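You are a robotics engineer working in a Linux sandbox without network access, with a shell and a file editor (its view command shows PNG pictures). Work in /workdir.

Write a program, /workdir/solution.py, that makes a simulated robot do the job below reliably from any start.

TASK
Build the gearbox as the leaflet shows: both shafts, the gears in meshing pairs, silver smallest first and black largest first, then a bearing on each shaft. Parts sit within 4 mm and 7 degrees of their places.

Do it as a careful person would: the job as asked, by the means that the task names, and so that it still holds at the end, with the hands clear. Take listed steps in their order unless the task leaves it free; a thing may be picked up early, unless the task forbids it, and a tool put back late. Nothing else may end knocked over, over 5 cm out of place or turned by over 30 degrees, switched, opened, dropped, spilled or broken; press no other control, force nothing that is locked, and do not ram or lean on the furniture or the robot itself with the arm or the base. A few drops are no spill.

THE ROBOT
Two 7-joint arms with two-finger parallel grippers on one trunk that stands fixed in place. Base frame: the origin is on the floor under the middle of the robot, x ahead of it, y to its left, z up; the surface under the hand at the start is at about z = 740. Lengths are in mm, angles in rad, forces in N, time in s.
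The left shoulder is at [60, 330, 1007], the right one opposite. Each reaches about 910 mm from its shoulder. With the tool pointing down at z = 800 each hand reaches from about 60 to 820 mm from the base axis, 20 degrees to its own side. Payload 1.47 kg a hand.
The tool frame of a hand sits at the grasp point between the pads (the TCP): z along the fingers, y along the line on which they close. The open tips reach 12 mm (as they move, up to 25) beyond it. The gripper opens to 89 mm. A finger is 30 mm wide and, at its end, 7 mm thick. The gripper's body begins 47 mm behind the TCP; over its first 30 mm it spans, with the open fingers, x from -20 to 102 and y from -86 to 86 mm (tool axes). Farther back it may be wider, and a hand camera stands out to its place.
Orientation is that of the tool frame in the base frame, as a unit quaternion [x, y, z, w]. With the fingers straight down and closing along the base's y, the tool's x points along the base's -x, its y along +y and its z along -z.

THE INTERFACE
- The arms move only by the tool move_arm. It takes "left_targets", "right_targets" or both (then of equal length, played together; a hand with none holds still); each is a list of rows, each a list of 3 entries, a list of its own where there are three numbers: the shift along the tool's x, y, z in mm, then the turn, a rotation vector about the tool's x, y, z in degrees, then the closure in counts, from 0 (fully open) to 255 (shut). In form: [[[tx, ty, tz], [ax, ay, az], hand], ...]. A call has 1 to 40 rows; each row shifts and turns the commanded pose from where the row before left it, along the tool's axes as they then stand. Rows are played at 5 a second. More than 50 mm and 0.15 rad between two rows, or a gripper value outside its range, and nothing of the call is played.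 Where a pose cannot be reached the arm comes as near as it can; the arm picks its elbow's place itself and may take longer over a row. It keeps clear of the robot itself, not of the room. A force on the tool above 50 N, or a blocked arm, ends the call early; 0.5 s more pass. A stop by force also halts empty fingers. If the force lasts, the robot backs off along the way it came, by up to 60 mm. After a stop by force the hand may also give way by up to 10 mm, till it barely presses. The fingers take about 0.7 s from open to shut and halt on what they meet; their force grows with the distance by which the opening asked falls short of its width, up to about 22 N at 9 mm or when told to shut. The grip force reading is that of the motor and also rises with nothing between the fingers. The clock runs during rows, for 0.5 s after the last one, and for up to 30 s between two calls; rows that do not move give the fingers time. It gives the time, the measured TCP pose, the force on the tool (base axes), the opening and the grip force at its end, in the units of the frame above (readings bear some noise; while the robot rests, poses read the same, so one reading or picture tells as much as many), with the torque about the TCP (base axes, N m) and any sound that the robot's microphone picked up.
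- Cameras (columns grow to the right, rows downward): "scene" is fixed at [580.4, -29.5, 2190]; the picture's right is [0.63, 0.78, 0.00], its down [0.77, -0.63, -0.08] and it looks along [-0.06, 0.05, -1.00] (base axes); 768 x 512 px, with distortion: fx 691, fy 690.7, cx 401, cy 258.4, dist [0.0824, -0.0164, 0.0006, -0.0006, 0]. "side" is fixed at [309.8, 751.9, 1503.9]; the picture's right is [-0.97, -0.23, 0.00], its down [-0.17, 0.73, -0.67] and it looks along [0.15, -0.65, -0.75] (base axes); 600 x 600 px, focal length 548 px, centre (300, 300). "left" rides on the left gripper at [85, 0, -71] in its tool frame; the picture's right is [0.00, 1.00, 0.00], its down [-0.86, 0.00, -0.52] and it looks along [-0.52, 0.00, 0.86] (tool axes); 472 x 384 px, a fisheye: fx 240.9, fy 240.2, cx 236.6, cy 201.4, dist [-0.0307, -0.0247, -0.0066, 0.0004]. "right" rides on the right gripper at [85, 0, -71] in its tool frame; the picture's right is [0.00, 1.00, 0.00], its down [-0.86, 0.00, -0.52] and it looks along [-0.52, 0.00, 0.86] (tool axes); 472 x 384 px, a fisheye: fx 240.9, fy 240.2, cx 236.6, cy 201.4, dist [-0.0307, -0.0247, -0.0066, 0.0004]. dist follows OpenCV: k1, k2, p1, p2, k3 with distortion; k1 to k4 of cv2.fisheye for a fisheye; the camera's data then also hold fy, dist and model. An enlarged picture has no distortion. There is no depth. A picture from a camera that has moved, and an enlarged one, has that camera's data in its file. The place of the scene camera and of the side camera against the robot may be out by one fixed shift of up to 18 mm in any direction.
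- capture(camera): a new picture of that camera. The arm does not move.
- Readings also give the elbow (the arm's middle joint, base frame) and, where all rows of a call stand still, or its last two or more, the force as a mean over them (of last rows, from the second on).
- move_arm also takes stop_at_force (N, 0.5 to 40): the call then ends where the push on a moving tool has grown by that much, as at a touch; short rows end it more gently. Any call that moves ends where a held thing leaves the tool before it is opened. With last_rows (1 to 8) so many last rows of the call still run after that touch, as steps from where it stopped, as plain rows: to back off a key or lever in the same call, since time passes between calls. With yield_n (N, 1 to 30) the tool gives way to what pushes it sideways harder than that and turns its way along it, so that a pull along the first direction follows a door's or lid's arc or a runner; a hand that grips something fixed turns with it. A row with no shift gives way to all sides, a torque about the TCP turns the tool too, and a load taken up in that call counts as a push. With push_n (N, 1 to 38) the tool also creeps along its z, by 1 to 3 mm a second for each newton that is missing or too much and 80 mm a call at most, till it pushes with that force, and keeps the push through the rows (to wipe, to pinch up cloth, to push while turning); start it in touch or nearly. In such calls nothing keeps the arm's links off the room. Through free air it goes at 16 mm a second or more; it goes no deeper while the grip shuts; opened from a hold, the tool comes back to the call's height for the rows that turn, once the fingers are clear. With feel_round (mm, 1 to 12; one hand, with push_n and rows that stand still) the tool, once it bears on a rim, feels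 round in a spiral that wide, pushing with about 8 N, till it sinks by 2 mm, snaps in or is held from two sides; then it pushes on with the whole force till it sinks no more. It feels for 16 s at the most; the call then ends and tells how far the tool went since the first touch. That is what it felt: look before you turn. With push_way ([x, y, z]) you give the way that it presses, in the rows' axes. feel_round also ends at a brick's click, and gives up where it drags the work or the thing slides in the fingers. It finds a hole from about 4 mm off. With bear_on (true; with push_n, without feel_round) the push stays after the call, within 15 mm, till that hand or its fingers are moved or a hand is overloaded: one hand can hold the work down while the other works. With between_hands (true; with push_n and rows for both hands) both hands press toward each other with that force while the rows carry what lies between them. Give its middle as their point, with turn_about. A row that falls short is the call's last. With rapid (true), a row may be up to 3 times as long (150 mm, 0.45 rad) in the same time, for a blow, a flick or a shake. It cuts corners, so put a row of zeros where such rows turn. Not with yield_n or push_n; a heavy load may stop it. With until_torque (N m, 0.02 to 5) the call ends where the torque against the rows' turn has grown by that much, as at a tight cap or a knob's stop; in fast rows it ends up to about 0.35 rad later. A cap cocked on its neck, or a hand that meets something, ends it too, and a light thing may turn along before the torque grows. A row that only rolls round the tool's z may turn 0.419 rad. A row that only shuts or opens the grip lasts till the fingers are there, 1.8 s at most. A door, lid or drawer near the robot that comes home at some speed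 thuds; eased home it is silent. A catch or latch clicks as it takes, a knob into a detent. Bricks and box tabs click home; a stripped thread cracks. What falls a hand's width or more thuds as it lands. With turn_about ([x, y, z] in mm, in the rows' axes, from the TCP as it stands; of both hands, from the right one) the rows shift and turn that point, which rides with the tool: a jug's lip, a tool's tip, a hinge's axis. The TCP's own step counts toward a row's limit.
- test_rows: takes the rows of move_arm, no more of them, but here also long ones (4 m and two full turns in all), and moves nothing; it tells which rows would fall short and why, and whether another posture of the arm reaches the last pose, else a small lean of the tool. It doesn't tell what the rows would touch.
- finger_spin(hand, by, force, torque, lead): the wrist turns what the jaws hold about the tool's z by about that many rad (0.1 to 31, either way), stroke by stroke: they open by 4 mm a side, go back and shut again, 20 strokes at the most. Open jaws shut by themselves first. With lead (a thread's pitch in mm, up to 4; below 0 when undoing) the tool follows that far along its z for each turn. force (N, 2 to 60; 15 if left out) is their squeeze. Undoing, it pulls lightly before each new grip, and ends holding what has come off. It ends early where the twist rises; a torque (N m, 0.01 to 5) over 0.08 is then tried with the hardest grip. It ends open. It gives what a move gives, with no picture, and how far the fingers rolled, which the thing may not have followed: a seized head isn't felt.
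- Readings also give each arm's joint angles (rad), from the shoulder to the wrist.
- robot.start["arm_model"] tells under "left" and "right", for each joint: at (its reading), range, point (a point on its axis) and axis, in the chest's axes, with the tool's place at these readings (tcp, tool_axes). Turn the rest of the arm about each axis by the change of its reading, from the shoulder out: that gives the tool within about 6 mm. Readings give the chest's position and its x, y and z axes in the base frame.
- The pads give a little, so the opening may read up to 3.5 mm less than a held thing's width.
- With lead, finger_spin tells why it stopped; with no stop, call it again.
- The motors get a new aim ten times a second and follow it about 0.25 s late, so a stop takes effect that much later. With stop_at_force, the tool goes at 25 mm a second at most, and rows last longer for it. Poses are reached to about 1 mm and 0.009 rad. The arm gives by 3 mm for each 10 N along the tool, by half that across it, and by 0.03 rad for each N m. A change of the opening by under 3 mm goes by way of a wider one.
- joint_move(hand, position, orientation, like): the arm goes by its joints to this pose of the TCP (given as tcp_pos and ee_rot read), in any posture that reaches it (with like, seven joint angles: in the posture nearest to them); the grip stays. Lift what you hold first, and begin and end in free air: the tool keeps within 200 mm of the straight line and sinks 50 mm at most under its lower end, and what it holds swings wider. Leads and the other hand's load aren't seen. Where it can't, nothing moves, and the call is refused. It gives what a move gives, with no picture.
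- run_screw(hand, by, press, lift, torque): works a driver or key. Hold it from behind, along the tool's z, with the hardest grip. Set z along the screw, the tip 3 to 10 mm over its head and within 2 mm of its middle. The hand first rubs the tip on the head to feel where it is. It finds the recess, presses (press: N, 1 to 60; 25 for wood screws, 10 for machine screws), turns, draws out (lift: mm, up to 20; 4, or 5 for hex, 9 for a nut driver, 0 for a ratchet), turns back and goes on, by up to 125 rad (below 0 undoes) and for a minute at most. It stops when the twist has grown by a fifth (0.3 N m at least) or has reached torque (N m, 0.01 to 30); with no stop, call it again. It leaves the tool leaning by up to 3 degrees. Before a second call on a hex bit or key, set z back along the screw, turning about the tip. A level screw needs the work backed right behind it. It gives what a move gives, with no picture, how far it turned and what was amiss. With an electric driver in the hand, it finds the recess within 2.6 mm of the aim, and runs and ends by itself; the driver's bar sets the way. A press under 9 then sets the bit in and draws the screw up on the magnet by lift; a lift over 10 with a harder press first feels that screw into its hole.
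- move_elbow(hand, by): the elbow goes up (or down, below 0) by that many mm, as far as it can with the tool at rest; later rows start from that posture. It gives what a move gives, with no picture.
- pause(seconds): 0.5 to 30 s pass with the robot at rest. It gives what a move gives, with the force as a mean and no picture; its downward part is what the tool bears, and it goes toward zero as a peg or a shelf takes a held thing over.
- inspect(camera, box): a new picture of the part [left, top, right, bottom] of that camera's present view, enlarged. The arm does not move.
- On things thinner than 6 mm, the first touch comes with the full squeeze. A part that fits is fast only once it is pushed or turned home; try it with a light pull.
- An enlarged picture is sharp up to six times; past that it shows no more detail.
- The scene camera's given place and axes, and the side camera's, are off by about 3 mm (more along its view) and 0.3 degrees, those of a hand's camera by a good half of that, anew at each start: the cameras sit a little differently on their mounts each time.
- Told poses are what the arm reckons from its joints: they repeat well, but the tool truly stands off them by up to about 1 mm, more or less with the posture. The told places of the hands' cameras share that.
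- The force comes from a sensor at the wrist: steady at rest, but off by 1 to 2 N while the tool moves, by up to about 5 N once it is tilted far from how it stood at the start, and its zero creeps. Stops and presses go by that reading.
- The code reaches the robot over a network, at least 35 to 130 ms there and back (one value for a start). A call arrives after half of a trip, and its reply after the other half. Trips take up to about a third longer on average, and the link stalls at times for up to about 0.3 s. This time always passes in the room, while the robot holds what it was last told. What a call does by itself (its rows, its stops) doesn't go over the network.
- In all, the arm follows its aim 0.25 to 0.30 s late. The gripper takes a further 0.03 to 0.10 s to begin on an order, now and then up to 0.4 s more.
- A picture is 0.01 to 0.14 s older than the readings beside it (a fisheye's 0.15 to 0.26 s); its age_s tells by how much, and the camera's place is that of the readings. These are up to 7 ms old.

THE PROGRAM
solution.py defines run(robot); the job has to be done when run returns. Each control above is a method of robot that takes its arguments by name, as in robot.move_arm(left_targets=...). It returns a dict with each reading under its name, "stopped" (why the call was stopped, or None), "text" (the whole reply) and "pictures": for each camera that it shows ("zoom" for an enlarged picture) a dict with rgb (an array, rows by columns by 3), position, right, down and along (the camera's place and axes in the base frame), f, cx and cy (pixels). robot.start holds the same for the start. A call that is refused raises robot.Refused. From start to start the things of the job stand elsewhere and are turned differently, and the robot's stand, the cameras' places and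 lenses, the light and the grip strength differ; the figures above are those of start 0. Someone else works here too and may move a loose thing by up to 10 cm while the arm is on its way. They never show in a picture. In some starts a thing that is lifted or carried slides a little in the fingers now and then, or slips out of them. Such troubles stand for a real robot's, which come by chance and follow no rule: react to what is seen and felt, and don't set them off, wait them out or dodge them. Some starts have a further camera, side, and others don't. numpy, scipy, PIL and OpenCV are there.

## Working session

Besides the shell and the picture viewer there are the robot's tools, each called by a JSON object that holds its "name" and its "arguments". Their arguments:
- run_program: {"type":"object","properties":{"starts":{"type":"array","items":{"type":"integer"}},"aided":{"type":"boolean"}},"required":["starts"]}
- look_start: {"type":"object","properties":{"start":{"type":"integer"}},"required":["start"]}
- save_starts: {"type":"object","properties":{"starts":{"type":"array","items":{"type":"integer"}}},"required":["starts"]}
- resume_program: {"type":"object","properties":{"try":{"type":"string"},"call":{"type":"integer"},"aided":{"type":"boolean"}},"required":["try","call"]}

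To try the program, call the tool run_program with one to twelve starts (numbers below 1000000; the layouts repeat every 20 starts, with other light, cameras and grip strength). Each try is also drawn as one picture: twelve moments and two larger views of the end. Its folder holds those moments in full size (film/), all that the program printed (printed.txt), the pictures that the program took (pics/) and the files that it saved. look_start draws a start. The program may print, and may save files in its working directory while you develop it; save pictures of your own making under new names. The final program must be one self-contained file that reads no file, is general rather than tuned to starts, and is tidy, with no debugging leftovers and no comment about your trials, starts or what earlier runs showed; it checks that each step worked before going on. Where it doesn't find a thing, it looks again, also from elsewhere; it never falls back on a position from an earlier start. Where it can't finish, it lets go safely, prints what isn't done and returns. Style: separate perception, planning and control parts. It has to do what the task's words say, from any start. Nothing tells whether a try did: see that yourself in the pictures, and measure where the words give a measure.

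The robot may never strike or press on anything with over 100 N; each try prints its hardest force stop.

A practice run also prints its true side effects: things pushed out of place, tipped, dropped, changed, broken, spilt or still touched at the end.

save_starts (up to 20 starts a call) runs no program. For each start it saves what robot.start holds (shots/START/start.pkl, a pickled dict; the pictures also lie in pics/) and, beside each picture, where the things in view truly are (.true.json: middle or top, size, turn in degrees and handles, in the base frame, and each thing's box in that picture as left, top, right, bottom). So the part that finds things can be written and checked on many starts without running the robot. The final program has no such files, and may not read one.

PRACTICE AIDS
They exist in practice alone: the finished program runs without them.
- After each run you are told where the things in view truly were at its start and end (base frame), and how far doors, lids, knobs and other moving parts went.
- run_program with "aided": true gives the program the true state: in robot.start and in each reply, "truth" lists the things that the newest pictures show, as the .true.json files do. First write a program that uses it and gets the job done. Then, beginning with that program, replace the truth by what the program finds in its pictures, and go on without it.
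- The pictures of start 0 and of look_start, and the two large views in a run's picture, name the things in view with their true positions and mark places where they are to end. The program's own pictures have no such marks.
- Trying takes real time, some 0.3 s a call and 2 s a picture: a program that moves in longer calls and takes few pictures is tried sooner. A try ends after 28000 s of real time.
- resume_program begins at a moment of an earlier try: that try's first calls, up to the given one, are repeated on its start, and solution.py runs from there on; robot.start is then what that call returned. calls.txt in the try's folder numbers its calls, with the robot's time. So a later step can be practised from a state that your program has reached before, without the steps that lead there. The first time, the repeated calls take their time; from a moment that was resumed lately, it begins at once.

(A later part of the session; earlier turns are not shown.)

```bash
cd /workdir && cat src/a_geometry.py src/e_plan.py
```

```text
"""Builds the gearbox: two shafts, four meshing pairs of gears and two bearings.

Lengths are in mm, angles in rad, and places in the robot's base frame.
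The file has four parts: the things, perception, planning and control.
"""
from contextlib import suppress
from dataclasses import dataclass, field, replace
from functools import cached_property

import cv2
import numpy as np
from scipy.ndimage import maximum_filter
from scipy.spatial.transform import Rotation

# =============================================================================
# The things
# =============================================================================

UP = np.array([0.0, 0.0, 1.0])
TABLE_Z = 740.0
BOARD_Z = 749.0
HOLDER_Z = 771.0
SEAT_Z = 776.0
RIM_Z = 796.0
STACK_BASE = 779.0
STACK_TOP = 864.0
SEAT_SPACING = 40.0
SHAFT_FOOT = 20.0
SHAFT_CHAMFER = 3.0
COLLAR_THICKNESS = 3.0
COLLAR_RADIUS = 10.0
FACE_WIDTH = 10.0
LEAFLET_HALF_WIDTH = 210.0
LEAFLET_TOP = (151.0, 262.0)


def unit(vector):
    return vector / np.linalg.norm(vector, axis=-1, keepdims=True)


def wrap(angle):
    return (angle + np.pi) % (2 * np.pi) - np.pi


def turn(rotation_vector):
    return cv2.Rodrigues(np.asarray(rotation_vector, float))[0]


def yawed(angle):
    return turn([0.0, 0.0, angle])


def heading(angle):
    angle = np.asarray(angle, float)
    return np.stack([np.cos(angle), np.sin(angle), np.zeros_like(angle)], -1)


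def bearing_of(vector):
    return float(np.arctan2(vector[1], vector[0]))


def at_height(point, z):
    return np.array([point[0], point[1], z], float)


def flat_distance(a, b):
    return float(np.hypot(a[0] - b[0], a[1] - b[1]))


@dataclass
class Pose:
    """A place and the three axes of a thing, as the columns of a matrix."""
    place: np.ndarray
    axes: np.ndarray = field(default_factory=lambda: np.eye(3))

    def apply(self, points):
        return np.asarray(points, float) @ self.axes.T + self.place

    def local(self, points):
        return (np.asarray(points, float) - self.place) @ self.axes

    def __mul__(self, other):
        return Pose(self.apply(other.place), self.axes @ other.axes)

    def inverse(self):
        return Pose(-self.place @ self.axes, self.axes.T)

    def moved(self, shift, rotation=(0.0, 0.0, 0.0)):
        return Pose(self.place + shift, turn(rotation) @ self.axes)

    def swung(self, pivot, rotation):
        return Pose(pivot + turn(rotation) @ (self.place - pivot), turn(rotation) @ self.axes)

    @property
    def axis(self):
        return self.axes[:, 2]

    @property
    def tilt(self):
        return float(np.arccos(min(1.0, abs(self.axes[2, 2]))))

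    @property
    def yaw(self):
        return bearing_of(self.axes[:, 0])


def rotation_vector(axes):
    return Rotation.from_matrix(axes).as_rotvec()


def mismatch(one, other):
    """How far two poses are apart, a turn counting as the shift that it gives 80 mm away."""
    return max(np.linalg.norm(one.place - other.place), 80.0 * np.linalg.norm(rotation_vector(one.axes.T @ other.axes)))


def rotation_between(start, end):
    """The shortest rotation, as a vector, that takes one direction to another."""
    across = np.cross(start, end)
    return across * np.arctan2(np.linalg.norm(across), start @ end) / (np.linalg.norm(across) + 1e-12)


def grid(xs, ys, z, spacing):
    """Points that fill a level rectangle and its mirror image in y."""
    axes = [np.linspace(low, high, int(np.ceil((high - low) / spacing)) + 1) for low, high in (xs, ys)]
    points = np.array([(x, y, z) for x in axes[0] for y in axes[1]])
    return np.vstack([points, points[points[:, 1] != 0.0] * [1.0, -1.0, 1.0]])


def circle(radius, z, centre=(0.0, 0.0), start=0.0, end=2 * np.pi, spacing=1.2):
    """Edge samples along a circle: rows of a point and the edge's direction there."""
    count = max(8, int(radius * (end - start) / spacing))
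    angles = start + (end - start) * (np.arange(count) + 0.5) / count
    return np.hstack([heading(angles) * radius + [centre[0], centre[1], z], heading(angles + np.pi / 2)])


def line(start, end, spacing=2.0):
    start, end = np.array(start, float), np.array(end, float)
    count = max(2, int(np.linalg.norm(end - start) / spacing))
    points = start + np.outer((np.arange(count) + 0.5) / count, end - start)
    return np.hstack([points, np.tile(unit(end - start), (count, 1))])


@dataclass(frozen=True)
class Part:
    """A round part with its axis along z, gripped at radius. Its outline lists radius and z from bottom to top.

    Each sort tells how far it may slide between the pads (most_slide), by how much the tool may lean from its
    axis while it is fitted (most_pitch), and how many views must agree on a fallen one (witnesses) and how well (proof).
    """
    name: str
    black: bool
    radius: float
    outline: tuple

    @property
    def top(self):
        return self.outline[-1][1]

    @property
    def ends(self):
        return np.outer([self.outline[0][1], self.top], UP)

    @property
    def middle(self):
        return self.ends.mean(0)

    @property
    def width(self):
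        return 2 * max(radius for radius, _ in self.outline)

    @property
    def extent(self):
        return max(self.radius, self.top - self.middle[2])

    def depth(self, axis):
        """How far below its origin it reaches when its axis points this way."""
        return max(radius * np.hypot(axis[0], axis[1]) - z * axis[2] for radius, z in self.outline)

    def lowest_z(self, pose):
        return pose.place[2] - self.depth(pose.axis)


@dataclass(frozen=True)
class Wheel(Part):
    """A gear or a bearing, about its middle; x runs through a tooth. The circles are the edges of its face."""
    circles: tuple
    teeth: int = 0
    most_slide = 9.0
    most_pitch = 0.6
    witnesses = 2
    proof = 0.36

    def edges(self, pose, eye, spacing=1.2):
        side = np.sign(pose.local(eye)[2])
        return np.vstack([circle(radius, side * z, spacing=spacing) for radius, z in self.circles])

    def shows_to(self, pose, eye):
        return abs(unit(eye - pose.place) @ pose.axis) > 0.27

    def face_toward(self, pose, way):
        return pose if pose.axis @ way >= 0.0 else Pose(pose.place, pose.axes * [1.0, -1.0, -1.0])

    def slants(self):
        """Angles between its axis and a line of sight, each with how far its edges move as it is rolled by 1 rad."""
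        slants = np.arccos(np.arange(1.0, 0.36, -1.6 / self.radius))
        return zip(slants, self.radius * (1.0 - np.cos(slants)) + 3.0 * np.sin(slants))

    def resting_axis(self, axis):
        return UP


@dataclass(frozen=True)
class Shaft(Part):
    """A shaft, about the underside of its collar; z points to its top."""
    most_slide = 48.0
    most_pitch = 1.2
    witnesses = 3
    proof = 0.41

    def radius_at(self, z):
        radii, heights = np.transpose(self.outline)
        return np.interp(z, heights + 1e-6 * np.arange(len(heights)), radii, left=0.0, right=0.0)

    def edges(self, pose, eye, spacing=1.2):
        """The edges that show from the point eye. Where the shaft stands low, its foot is in a socket."""
        eye, socketed = pose.local(eye), pose.tilt < 0.3 and pose.place[2] < SEAT_Z + SHAFT_FOOT / 2
        near, distance = bearing_of(eye), np.hypot(eye[0], eye[1])
        outline = [corner for corner in self.outline if corner[1] >= 0.0 or not socketed]
        edges = [circle(radius, z, spacing=spacing) for radius, z in outline if z != self.top - SHAFT_CHAMFER]
        for (radius, low), (upper_radius, high) in zip(outline, outline[1:]):
            if radius == upper_radius and high - low > 10.0:
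                aside = np.arccos(min(1.0, radius / distance))
                for outward in radius * heading([near - aside, near + aside]):
                    edges.append(line(outward + low * UP, outward + high * UP, 3.0 * spacing))
        edges = np.vstack(edges)
        rays = edges[:, None, :3] + unit(eye - edges[:, None, :3]) * np.arange(1.0, 80.0, 1.5)[:, None]
        return edges[np.all(np.hypot(rays[..., 0], rays[..., 1]) > self.radius_at(rays[..., 2]) - 0.1, axis=1)]

    def shows_to(self, pose, eye):
        return True

    def face_toward(self, pose, way):
        return pose

    def slants(self):
        slants = np.radians([10, 17, 24, 31, 38, 46, 54, 63, 75, 90, 105, 117, 126, 134])
        return zip(slants, 0.7 * self.extent * np.sin(slants))

    def resting_axis(self, axis):
        """The nearer one of the ways in which it rests: upright in a socket, or lying on its collar and its top."""
        return UP if axis[2] > 0.7 else unit(unit(axis * [1.0, 1.0, 0.0]) - 0.047 * UP)


def gear(name, black, teeth, bore, hub):
    """A gear of module 2, whose pitch radius in mm equals its number of teeth."""
    root, crest = teeth - 2.5, teeth + 0.8
    circles = [(bore, 6.0), (bore + 1.0, 7.0), (hub, 7.0)]
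    circles += [(root - 0.1, 5.0)] * (root > hub + 1.0) + [(root - 2.5, 5.0)] * (root > hub + 5.0)
    return Wheel(name, black, teeth + 2.0, ((hub, -7.0), (crest, -5.0), (crest, 5.0), (hub, 7.0)), tuple(circles), teeth)


SIZES = ("smallest", "small", "large", "largest")
SILVER_GEARS = [gear(f"{size} silver gear", False, teeth, 6.2, 10.15) for size, teeth in zip(SIZES, (13, 16, 19, 22))]
BLACK_GEARS = [gear(f"{size} black gear", True, teeth, 7.67, 11.7) for size, teeth in zip(SIZES, (18, 21, 24, 27))]
BEARING = Wheel("ball bearing", False, 16.0, ((15.7, -5.0), (15.7, 5.0)),
                ((6.2, 4.2), (6.93, 5.0), (8.58, 5.0), (13.3, 5.0), (15.62, 5.0)))
FOOT = ((4.8, -SHAFT_FOOT), (6.0, 1.5 - SHAFT_FOOT), (6.0, 0.0), (COLLAR_RADIUS, 0.0), (COLLAR_RADIUS, COLLAR_THICKNESS))
SHAFTS = [Shaft("main shaft", False, 6.0, (*FOOT, (6.0, 3.0), (6.0, 85.0), (4.2, 88.0))),
          Shaft("lay shaft", True, 6.0, (*FOOT, (7.5, 3.0), (7.5, 57.5), (6.0, 59.0), (6.0, 75.0), (4.2, 78.0)))]


@dataclass(frozen=True)
class Step:
    """A part and its place: on the main seat (0) or the lay seat (1), at height z."""
    kind: object
    seat: int
    z: float

    def __str__(self):
        return f"{self.kind.name} on the {('main', 'lay')[self.seat]} seat"

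    def place_in(self, case):
        return case.apply([self.seat * SEAT_SPACING, 0.0, self.z - SEAT_Z])


def leaflet_steps():
    steps, base = [Step(shaft, seat, SEAT_Z) for seat, shaft in enumerate(SHAFTS)], STACK_BASE
    for pair in [*zip(SILVER_GEARS, reversed(BLACK_GEARS)), (BEARING, BEARING)]:
        steps += [Step(wheel, seat, base + wheel.top) for seat, wheel in enumerate(pair)]
        base += 2 * pair[0].top
    return steps


STEPS = leaflet_steps()


# =============================================================================
# Planning
# =============================================================================

DOWN = np.diag([-1.0, 1.0, -1.0])
PALM = 47.0
FULL_OPENING = 89.0
TIP_GAP = 2.0
GRASP_ROOM = 16.0
TIGHT_ROOM = 8.0
LEANS = (0.0, 0.1, 0.2, 0.3, 0.42, 0.58, 0.8)
MOST_LEAN = 1.1
SET_DOWN_COST = 45.0
APPROACH = 65.0
SHAFT_GRIP_DEPTH = 32.0
CARRY_Z = STACK_TOP + 16.0
LITTER_Z = 772.0
SKIM_CLIMB = 30.0


def tip_reach(opening):
    """How far the finger tips reach beyond the TCP; they move on arcs."""
    return np.sqrt(55.0 ** 2 - (opening / 2 - 8.94) ** 2) - 29.64


def hand_points(width, room):
    """Points on the fingers, the palm, the camera and the wrist, with the fingers that much wider than a part."""
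    inner, outer, tip = width / 2, (width + room) / 2, tip_reach(width)
    return np.vstack([grid((-15, 15), (inner, outer + 7.5), tip, 6.0),
                      *(grid((-15, 15), (inner, outer + 7.5 + 0.15 * back), tip - back, 15.0) for back in (6.0, 12.0, 18.0, 25.0, 32.0)),
                      grid((-20, 20), (inner + 8.0, outer + 28.0), tip - 38.0, 10.0),
                      grid((-20, 20), (inner + 8.0, outer + 42.0), tip - 50.0, 12.0),
                      grid((-20, 20), (0, 86), -PALM, 10.0),
                      grid((26, 102), (0, 45), -PALM, 11.0),
                      grid((-38, 102), (0, 50), -PALM - 35.0, 25.0),
                      *(circle(48.0, z, spacing=25.0)[:, :3] for z in (-120.0, -170.0, -220.0, -270.0))])


def post(place, radius, top):
    return wall(place, place, radius, top)


def wall(start, end, radius, top):
    """An obstacle: all that lies below top and within radius of a level line."""
    return [start[0], start[1], end[0], end[1], radius, top]


def gaps(points, obstacles):
    """For each point and obstacle, the level distance between them and the point's height above it."""
    obstacles = np.asarray(obstacles, float)
    along, offsets = obstacles[:, 2:4] - obstacles[:, :2], points[:, None, :2] - obstacles[:, :2]
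    share = np.clip((offsets * along).sum(-1) / ((along ** 2).sum(-1) + 1e-9), 0.0, 1.0)
    level = np.linalg.norm(offsets - share[..., None] * along, axis=-1) - obstacles[:, 4]
    return level, points[:, 2:] - obstacles[:, 5]


def room_around(points, obstacles):
    return float(np.maximum(*gaps(points, obstacles)).min())


class Relief:
    """The obstacles about a place as maps of their height, widened by ever larger margins."""
    MARGINS = np.array([0.5, 1.2, 2.0, 3.0, 4.5, 7.0, 12.0, 25.0])
    CELL, CELLS = 0.7, 640

    def __init__(self, place, obstacles, floor=TABLE_Z):
        self.corner = place[:2] - self.CELL * self.CELLS / 2
        layers = [np.full((self.CELLS, self.CELLS), floor - 0.5, np.float32) for _ in self.MARGINS]
        for *ends, radius, top in sorted(obstacles, key=lambda obstacle: obstacle[5]):
            start, end = np.rint((np.reshape(ends, (2, 2)) - self.corner) / self.CELL).astype(int).tolist()
            for layer, margin in zip(layers, self.MARGINS) if top > floor else ():
                cv2.line(layer, start, end, float(top), round(2 * (radius + margin) / self.CELL))
        self.heights, self.highest = np.stack(layers, -1), layers[-1].max()

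    def shortfalls(self, points):
        """For sets of points, how much too low they are for each margin."""
        cells = np.clip(np.rint((points[..., :2] - self.corner) / self.CELL).astype(int), 0, self.CELLS - 1)
        return (self.heights[cells[..., 1], cells[..., 0]] + TIP_GAP - points[..., 2:]).max(-2, initial=0.0)

    def room(self, points):
        """The widest margin that sets of points keep, or 0."""
        return ((self.shortfalls(points) < 0.1) * self.MARGINS).max(-1)

    def clear(self, tool, points):
        """How far a tool with these points must be lifted to keep the usual margin, and its room then."""
        lift = float(self.shortfalls(tool.apply(points))[2])
        return lift, float(self.room(tool.apply(points) + lift * UP))


def case_obstacles(case):
    corners = zip(((42, 14), (-2, 14), (-2, -14), (42, -14)), np.pi / 2 * np.arange(4))
    pocket = [[x, y, 0.0] + 38.0 * heading(start + step) for (x, y), start in corners
              for step in np.linspace(0.0, np.pi / 2, 7)]
    chamber = [[*CRANK_CENTRE, 0.0] + 49.0 * heading(angle) for angle in np.linspace(0.0, 2 * np.pi, 20, endpoint=False)]
< truncated lines 391-462 >
... 3.0 and not self.is_fitted(part) and not any(map(part.coincides, others))

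    def on_leaflet(self, view, point):
        if self.leaflet is None:
            return False
        x, y, _ = self.leaflet.local(view.slide(point, TABLE_Z))
        return x > 0.0 and abs(y) < LEAFLET_HALF_WIDTH

    def belongs_to_fixtures(self, view, point):
        """Whether what is seen at this point is the leaflet, a bearing of the case or a fitted part."""
        centres = [self.case.apply([x, 0.0, 0.0]) for x in (CRANK_CENTRE[0], 0.0, SEAT_SPACING)]
        centres += [self.case.apply([x, y, RIM_Z - SEAT_Z]) for x, y in BOLT_HOLES]
        centres += [step.place_in(self.case) + step.kind.top * UP for step in self.built]
        return self.on_leaflet(view, point) or any(flat_distance(view.slide(point, at[2]), at) < 10.0 for at in centres)

    def note(self, parts, centre, radius):
        """Takes what was just seen about a place instead of what was thought to be there."""
        self.loose = parts + [old for old in self.loose
                              if flat_distance(old.middle, centre) > radius and not any(map(old.coincides, parts))]

    def leads(self, kind):
        """The sightings that may be the part: its own, then those that no other missing part accounts for."""
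        def promise(part):
            missing = sum(step.kind is part.kind for step in STEPS if step not in self.built)
            better = sum(other.kind is part.kind and other.score > part.score for other in self.loose)
            return 3.0 + part.score if part.kind is kind else -part.score if better < missing else part.score

        return sorted((part for part in self.loose if part.kind is kind or not part.close_up), key=promise, reverse=True)


def shunning(options, tried, weight):
    """Poses with costs, made dearer where they resemble poses that have been tried."""
    return [(cost + weight * sum(np.exp(-(mismatch(pose, old) / 60.0) ** 2) for old in tried), pose) for cost, pose in options]


def floor_under(part, floors):
    return max([floor for floor in floors if floor < part.kind.lowest_z(part.pose) + 3.0], default=TABLE_Z)


def ledge_under(part, floor):
    """The edge on which a leaning wheel rests, a little lower than it is: the fingers may come down to it."""
    uphill = -unit(part.pose.axis * [1.0, 1.0, 0.0])
    underside = part.pose.apply(part.kind.ends[0])
    top = floor + BOARD_Z - TABLE_Z
    run = np.clip((top - underside[2]) / np.tan(part.pose.tilt), -part.kind.radius, part.kind.radius)
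    middle, across = underside + (run + 42.0) * uphill, 60.0 * np.cross(UP, uphill)
    return wall(middle - across, middle + across, 40.0, top - 1.0)


@dataclass
class Grasp(Pose):
    """A pose of the tool, the width of what it grips there, and by how much more the fingers open first."""
    width: float = 0.0
    room: float = 0.0


def grips_across(kind, pose):
    """Ways to close the fingers across a part's axis, a gear with a pad on two teeth.

    Each gives the tool's axes, a point, the most and the least that the tips may pass it, and a cost.
    """
    teeth = getattr(kind, "teeth", 0)
    if teeth:
        angles = np.pi / 2 + np.pi / teeth * np.arange(1, 2 * teeth + 1, 1 if teeth % 2 else 2)
    else:
        angles = np.radians(np.arange(0, 360, 10)) + (bearing_of(UP @ pose.axes) if pose.tilt > 0.05 else 0.0)
    for angle in angles:
        square = pose.axes @ yawed(angle) @ DOWN
        upright = np.arctan2(-square[2, 0], -square[2, 2])
        for pitch in {0.0, *(round(upright + lean, 2) for lean in np.outer(LEANS, [-1.0, 1.0]).ravel())}:
            axes, slant = square @ turn([0.0, pitch, 0.0]), abs(np.sin(pitch))
            cost = 15.0 * abs(axes[2, 1]) + 25.0 * min(abs(pitch), kind.most_pitch)
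            if isinstance(kind, Shaft):
                yield axes, pose.apply((kind.top - SHAFT_GRIP_DEPTH - 12.0 * slant) * UP), (24.0, 2.5), cost
            else:
                yield axes, pose.place, (kind.top - TIP_GAP + 5.0 * slant, kind.top - 6.5 + 3.0 * slant), cost


def grips_by_faces(kind, pose):
    """Ways to pinch the upper edge of a leaning wheel by its two faces, given as grips_across does."""
    level = unit(np.cross(UP, pose.axis))
    for side in (-1.0, 1.0):
        square = np.column_stack([side * level, side * pose.axis, np.cross(level, pose.axis)])
        for roll in (0.0, -0.2, 0.2, -0.4, 0.4):
            for pitch in (0.0, -0.3, 0.3, -0.6, 0.6):
                axes = square @ turn([0.0, pitch, 0.0])
                point = pose.place - (kind.radius - 5.0) * axes[:, 2]
                yield turn(roll * level) @ axes, point, (13.0, 2.5), 15.0 + 30.0 * abs(roll)


def plan_grasps(part, floor, obstacles, roughness):
    """Grasps for a part, each with a cost."""
    kind, pose = part.kind, part.pose
    wheel, leaning = isinstance(kind, Wheel), pose.tilt > 0.05
    relief = Relief(pose.place, obstacles + ([ledge_under(part, floor)] if leaning and wheel else []), floor)
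    grips = [(2 * kind.radius, grips_across(kind, pose))] + [(FACE_WIDTH, grips_by_faces(kind, pose))] * (wheel and leaning)
    doubt = 0.0 if roughness is None else 10.0 if wheel and leaning else 60.0 if wheel or leaning else 0.0
    shifts = np.array(np.linspace(-12.0, 12.0, 13) if wheel or leaning else [0.0])[:, None]
    lacks, grasps = np.linspace(0.0, 1.0, 8), []
    for width, ways in grips:
        tip, hands = tip_reach(width), [(room, hand_points(width, room)) for room in (GRASP_ROOM, TIGHT_ROOM)]
        pads = grid((-17, 17), (width / 2 - 4.0, (width + GRASP_ROOM) / 2 + 10.0), tip, 3.0)
        for axes, point, (most, least), cost in ways:
            if -axes[2, 2] < np.cos(MOST_LEAN):
                continue
            places = point + shifts[..., None] * axes[:, 0] + np.outer(most + lacks * (least - most) - tip, axes[:, 2])
            costs = cost - 8.0 * axes[2, 2] + 8.0 + 13.0 * lacks + 0.05 * shifts ** 2 + 0.2 * abs(shifts)
            for room, hand in hands:
                hand = hand @ axes.T
                free = relief.room(places[:, :, None] + hand[hand[:, 2] + places[..., 2].min() < relief.highest + TIP_GAP])
                totals = costs + 0.8 * (GRASP_ROOM - room) + 20.0 / (free + 1e-9)
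                options = [(total.min(), place[total.argmin()]) for total, place in zip(totals, places) if total.min() < 1e3]
                if options:
                    if doubt:
                        options = [(total + doubt * roughness(place + pads @ axes.T), place) for total, place in options]
                    total, place = min(options, key=lambda option: option[0])
                    if relief.room(hand[::3] + place - APPROACH * axes[:, 2]) > 4.0:
                        grasps.append((total, Grasp(place, axes, width, room)))
                if free.max(1).min() > 4.0:
                    break
    return grasps


def way_out(part, bench):
    """The direction in which to lift a part: a wheel that leans away from the gears may reach under them."""
    uphill, outward = -part.pose.axis * [1.0, 1.0, 0.0], part.middle - bench.hollows()[0]
    if isinstance(part.kind, Shaft) or not bench.in_case(part.middle) or part.pose.tilt < 0.3 or uphill @ outward < 0.0:
        return UP
    slope = min(part.pose.tilt + 0.26, np.pi / 2)
    return np.cos(slope) * unit(uphill) + np.sin(slope) * UP


def is_pinched(held):
    return abs(held.axis[1]) > 0.7


def between_pads(held):
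    """A part's pose in the tool once the pads have drawn it midway between them and square to them."""
    axis = held.axis * ([0.0, 1.0, 0.0] if is_pinched(held) else [1.0, 0.0, 1.0])
    return Pose(held.place * [1.0, 0.0, 1.0], turn(rotation_between(held.axis, unit(axis))) @ held.axes)


def meshing_turns(step, bench):
    """The turns about its axis that a part may have in its place."""
    if step.kind not in BLACK_GEARS:
        return bench.case.yaw + np.radians(np.arange(0, 360, 10))
    mate = STEPS[STEPS.index(step) - 1]
    teeth, between = step.kind.teeth, bench.case.yaw
    first = between + np.pi + (np.pi - mate.kind.teeth * (bench.built[mate].yaw - between)) / teeth
    return first + 2 * np.pi / teeth * np.arange(teeth)


def plan_fits(step, held, bench, relief):
    """Tool poses at which to let go of a part held at this pose in the tool, each with a cost.

    Where the palm would meet a shaft's top, the part is let go higher up and slides the rest of the way.
    """
    if -held.axis[2] < np.cos(step.kind.most_pitch):
        return []
    place, points = step.place_in(bench.case), hand_points(2 * step.kind.radius, TIGHT_ROOM)
    outward = bench.case.axes[:, 0] * (2 * step.seat - 1)
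    most_lift, fits = 7.0 if isinstance(step.kind, Shaft) else min(32.0, STACK_TOP - 18.0 - step.z), []
    for angle in meshing_turns(step, bench):
        tool = Pose(place + 0.3 * UP, yawed(angle)) * held.inverse()
        lift, room = relief.clear(tool, points)
        if room and lift < most_lift:
            fits.append((0.7 * lift + 20.0 / room - 3.0 * tool.axes[:, 0] @ outward, tool.moved(lift * UP)))
    return fits


def with_fitting(grasps, part, step, bench, strain):
    """The grasps, made dearer by the strain of fitting the part from them, or by having to lay it down first."""
    relief, extras = Relief(bench.case.place, bench.obstacles(but=part)), {}
    for cost, grasp in grasps:
        held = between_pads(grasp.inverse() * part.pose)
        hold = tuple(np.rint([*(held.place / 5.0), *(held.axis * 12.0)]))
        if hold not in extras:
            extras[hold] = min([SET_DOWN_COST] + [strain(pose) for _, pose in plan_fits(step, held, bench, relief)])
        yield cost + extras[hold], grasp


def entry_depth(step, part_pose):
    """How far a part at this pose has gone onto its shaft or into its seat."""
    return SEAT_Z + (SHAFTS[step.seat].top if isinstance(step.kind, Wheel) else 0.0) - step.kind.lowest_z(part_pose)


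def plan_set_downs(kind, held, spot, obstacles):
    """Tool poses, each with a cost, that lay a held part on the table at a free spot, as flat as may be."""
    width, hinge = (FACE_WIDTH, np.eye(3)[0]) if is_pinched(held) else (2 * kind.radius, np.eye(3)[1])
    points, relief, downs = hand_points(width, GRASP_ROOM), Relief(spot, obstacles), []
    for yaw in np.radians(np.arange(0, 360, 20)):
        for lean in np.linspace(-0.8, 0.8, 9):
            tool = Pose(np.zeros(3), yawed(yaw) @ DOWN @ turn(lean * hinge))
            part = tool * held
            tool = tool.moved(at_height(spot - part.apply(kind.middle), TABLE_Z - kind.lowest_z(part)))
            lift, room = relief.clear(tool, points)
            askew = np.pi / 2 - part.tilt if isinstance(kind, Shaft) else part.tilt
            downs.append((20.0 / (room + 0.1) + lift + 20.0 * askew + 5.0 * abs(lean), tool.moved(lift * UP)))
    return downs


def plan_hovers(place, obstacles, aside, shoulder):
    """Poses, each with a cost, from which the hand's camera looks down at what lies under place.

    aside: how much farther out the camera is to stand, for a more slanting view. Leaning the wrist
    toward the shoulder or away from it lets the arm look at far and near places.
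    """
    points, hovers = hand_points(FULL_OPENING, 0.0)[::2], []
    hinge = unit(np.cross(place - shoulder, UP))
    for back, lean in ((0.0, 0.0), (50.0, 0.0), (0.0, 0.2), (0.0, 0.4), (0.0, -0.2)):
        for yaw in np.radians(np.arange(0, 360, 15)):
            tool = Pose(place - [back, 0.0, 0.0] - aside * heading(yaw), yawed(yaw) @ DOWN).swung(place - 100.0 * UP, lean * hinge)
            room = room_around(tool.apply(points), obstacles)
            if room > 10.0:
                hovers.append((20.0 / room + back * (0.1 + 0.2 * np.cos(yaw)) ** 2 + 0.1 * back + 30.0 * abs(lean), tool))
    return hovers


def lean_and_yaw(tool):
    lean = rotation_between(UP, -tool.axis)
    return lean, bearing_of((turn(-lean) @ tool.axes @ DOWN)[:, 0])


def sweep(start, end, roll=None, stride=45.0):
    """Poses at even steps along the straight way, the hand turning about the vertical by roll."""
    (lean, yaw), (end_lean, end_yaw) = lean_and_yaw(start), lean_and_yaw(end)
    roll = wrap(end_yaw - yaw) if roll is None else roll
    swing = abs(roll) + np.linalg.norm(end_lean - lean)
    count = int(np.ceil(max(np.linalg.norm(end.place - start.place) / stride, swing / 0.14) - 1e-6))
    return [Pose(start.place + share * (end.place - start.place),
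                 turn(lean + share * (end_lean - lean)) @ yawed(yaw + share * roll) @ DOWN)
            for share in np.arange(1, count + 1) / max(count, 1)]


def skim(poses, points_at, obstacles, ends):
    """A level way lowered to just over what lies under it, though not under the heights of its two ends."""
    spare = []
    for pose in poses:
        points = points_at(pose)
        level, above = gaps(points, obstacles)
        spare.append(above[level < 25.0].min(initial=points[:, 2].min() - LITTER_Z) - 10.0)
    rows = np.arange(len(poses))
    sinks = (spare + SKIM_CLIMB * np.maximum(abs(rows[:, None] - rows) - 1, 0)).min(1)
    for row, end in zip((0, rows[-1]), ends):
        sinks = np.minimum(sinks, poses[row].place[2] - end.place[2] + SKIM_CLIMB * abs(rows - row))
    return [pose.moved(-max(sink, 0.0) * UP) for pose, sink in zip(poses, sinks)]


def plan_route(start, end, roll, obstacles, load=None, held=None):
    """Up, across and down; higher, or by way of a line nearer to the robot, if something is in the way.

    A load is carried low, so that it has not far to fall.
    """
    if mismatch(Pose(at_height(start.place, end.place[2]), start.axes), end) < 12.0:
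        return sweep(start, end)
    hand, height, routes = hand_points(FULL_OPENING, 0.0)[::4], CARRY_Z + 25.0, []
    if load:
        rims = held.apply(np.vstack([circle(radius, z, spacing=10.0)[:, :3] for radius, z in load.outline]))
        height = max(height, *(CARRY_Z - (held.apply(load.ends) @ pose.axes[2]).min() for pose in (start, end)))

    def points_at(pose):
        return np.vstack([pose.apply(hand), pose.apply(rims) - (load.most_slide - 6.0) * UP]) if load else pose.apply(hand)

    for back, higher in ((0.0, 0.0), (0.0, 40.0), (60.0, 0.0), (60.0, 40.0), (120.0, 40.0), (200.0, 40.0)):
        rise, fall = (Pose(at_height(pose.place, max(height + higher, pose.place[2])), pose.axes) for pose in (start, end))
        first, last = rise.moved([-back, 0.0, 0.0]), fall.moved([-back, 0.0, 0.0])
        across = sweep(rise, first) + sweep(first, last, roll) + sweep(last, fall)
        room = min((room_around(points_at(pose), obstacles) for pose in across[:-1]), default=np.inf)
        routes.append((min(room, 12.0) - 0.01 * (back + higher), [rise] + across))
        if room > 12.0:
            break
    across = best_of(routes)[1]
    corners = [start, *(skim(across, points_at, obstacles, (start, end)) if load else across), end]
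    return [pose for leg in zip(corners, corners[1:]) for pose in sweep(*leg, stride=48.0)]
```

View /workdir/runs/023_start81/film.png

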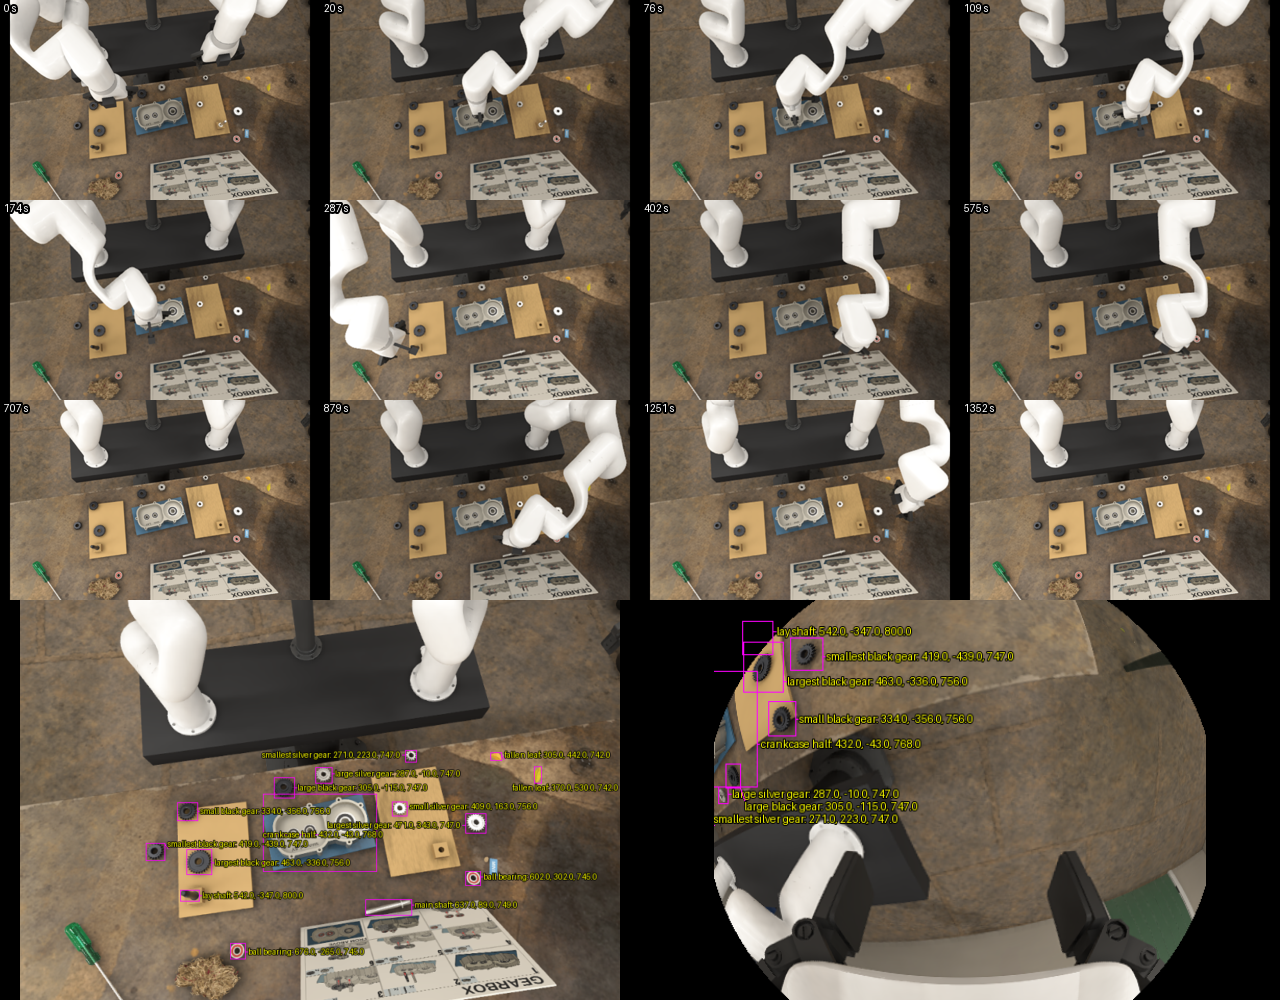

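```bash
cd /workdir && sed -n 88,175p src/e_plan.py
```

```text
        lift = float(self.shortfalls(tool.apply(points))[2])
        return lift, float(self.room(tool.apply(points) + lift * UP))


def case_obstacles(case):
    corners = zip(((42, 14), (-2, 14), (-2, -14), (42, -14)), np.pi / 2 * np.arange(4))
    pocket = [[x, y, 0.0] + 38.0 * heading(start + step) for (x, y), start in corners
              for step in np.linspace(0.0, np.pi / 2, 7)]
    chamber = [[*CRANK_CENTRE, 0.0] + 49.0 * heading(angle) for angle in np.linspace(0.0, 2 * np.pi, 20, endpoint=False)]
    plate = [(-147.0, -67.0, 0.0), (103.0, -67.0, 0.0), (103.0, 67.0, 0.0), (-147.0, 67.0, 0.0)]
    obstacles = [post(case.apply([x, y, 0.0]), 7.0, RIM_Z) for x, y in BOLT_HOLES]
    for outline, top in ((pocket, RIM_Z), (chamber, RIM_Z), (plate, BOARD_Z)):
        outline = case.apply(outline)
        obstacles += [wall(start, end, 3.0, top) for start, end in zip(outline, np.roll(outline, 1, axis=0))]
    spine = case.apply([(*CRANK_CENTRE, 0.0), (36.0, 0.0, 0.0)])
    return obstacles + [wall(*spine, 47.0, SEAT_Z - 0.5), wall(*spine, 62.0, BOARD_Z)]


def leaflet_obstacles(leaflet):
    depth, height = LEAFLET_TOP
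    return [wall(*leaflet.apply([(x, side * LEAFLET_HALF_WIDTH, 0.0) for side in (-1, 1)]), 10.0,
                 TABLE_Z + height * min(1.0, (x + 12.0) / depth) + 5.0) for x in np.arange(0.0, 200.0, 15.0)]


def part_obstacles(kind, pose):
    if isinstance(kind, Shaft):
        spine = np.linspace(*pose.apply(kind.ends[::-1]), 1 + int(10.0 * np.sin(pose.tilt)))
        return [post(point, 7.5 if kind.black else 6.0, point[2] + COLLAR_RADIUS * np.sin(pose.tilt)) for point in spine]
    return [post(pose.place, kind.radius, pose.place[2] + kind.radius * np.sin(pose.tilt) + 5.0)]


@dataclass
class Bench:
    """What is known about the things on the bench."""
    case: Pose = None
    leaflet: Pose = None
    holders: list = field(default_factory=list)
    loose: list = field(default_factory=list)
    built: dict = field(default_factory=dict)

    def obstacles(self, but=None):
        """All that is in the way, but for the part that is to be gripped."""
        obstacles = case_obstacles(self.case) if self.case else [post([0.0, 0.0], 0.0, TABLE_Z)]
        obstacles += leaflet_obstacles(self.leaflet) if self.leaflet else []
        obstacles += [post(holder, 24.0, HOLDER_Z) for holder in self.holders]
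        parts = [(part.kind, part.pose) for part in self.loose if part.kind and not (but and part.coincides(but))]
        parts += [(step.kind, Pose(step.place_in(self.case))) for step in self.built]
        return obstacles + [obstacle for part in parts for obstacle in part_obstacles(*part)]

    def bare_seats(self):
        return [step.seat for step in STEPS[:2] if step not in self.built]

    def wanted(self):
        return list(dict.fromkeys(step.kind for step in STEPS if step not in self.built))

    def in_case(self, point, margin=0.0):
        x, y, _ = self.case.local(point)
        return -140.0 - margin < x < 83.0 + margin and abs(y) < 55.0 + margin

    def hollows(self):
        """The middles of the case's gear pocket and of its crank chamber."""
        return self.case.apply([(x, 0.0, 15.0) for x in (SEAT_SPACING / 2, CRANK_CENTRE[0])])

    def floors(self, point):
        """The heights at which something may rest at this place, the lowest first."""
        if not self.in_case(point):
            return [TABLE_Z, BOARD_Z]
        return [SEAT_Z, RIM_Z] + sorted({step.z + rise for step in self.built if step in STEPS[2:] for rise in (5.0, 7.0)})

    def is_fitted(self, part):
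        return any(type(step.kind) is type(part.kind) and np.linalg.norm(step.place_in(self.case) - part.pose.place) < 8.0
                   for step in self.built)

    def could_lie(self, part):
        """Whether a loose part can be there: not under a floor, and not where another part is."""
        foot = min(part.pose.apply(part.kind.ends), key=lambda end: end[2])
        socket = SHAFT_FOOT if isinstance(part.kind, Shaft) and part.pose.tilt < 0.3 else 1.0
        on_holder = any(flat_distance(foot, holder) < 12.0 for holder in self.holders)
        floor = SEAT_Z - socket if self.in_case(foot, -15.0) else HOLDER_Z - socket if on_holder else TABLE_Z
        others = [other for other in self.loose if other.kind not in (None, part.kind)]
        return part.kind.lowest_z(part.pose) > floor - 3.0 and not self.is_fitted(part) and not any(map(part.coincides, others))

    def on_leaflet(self, view, point):
        if self.leaflet is None:
            return False
        x, y, _ = self.leaflet.local(view.slide(point, TABLE_Z))
        return x > 0.0 and abs(y) < LEAFLET_HALF_WIDTH
```

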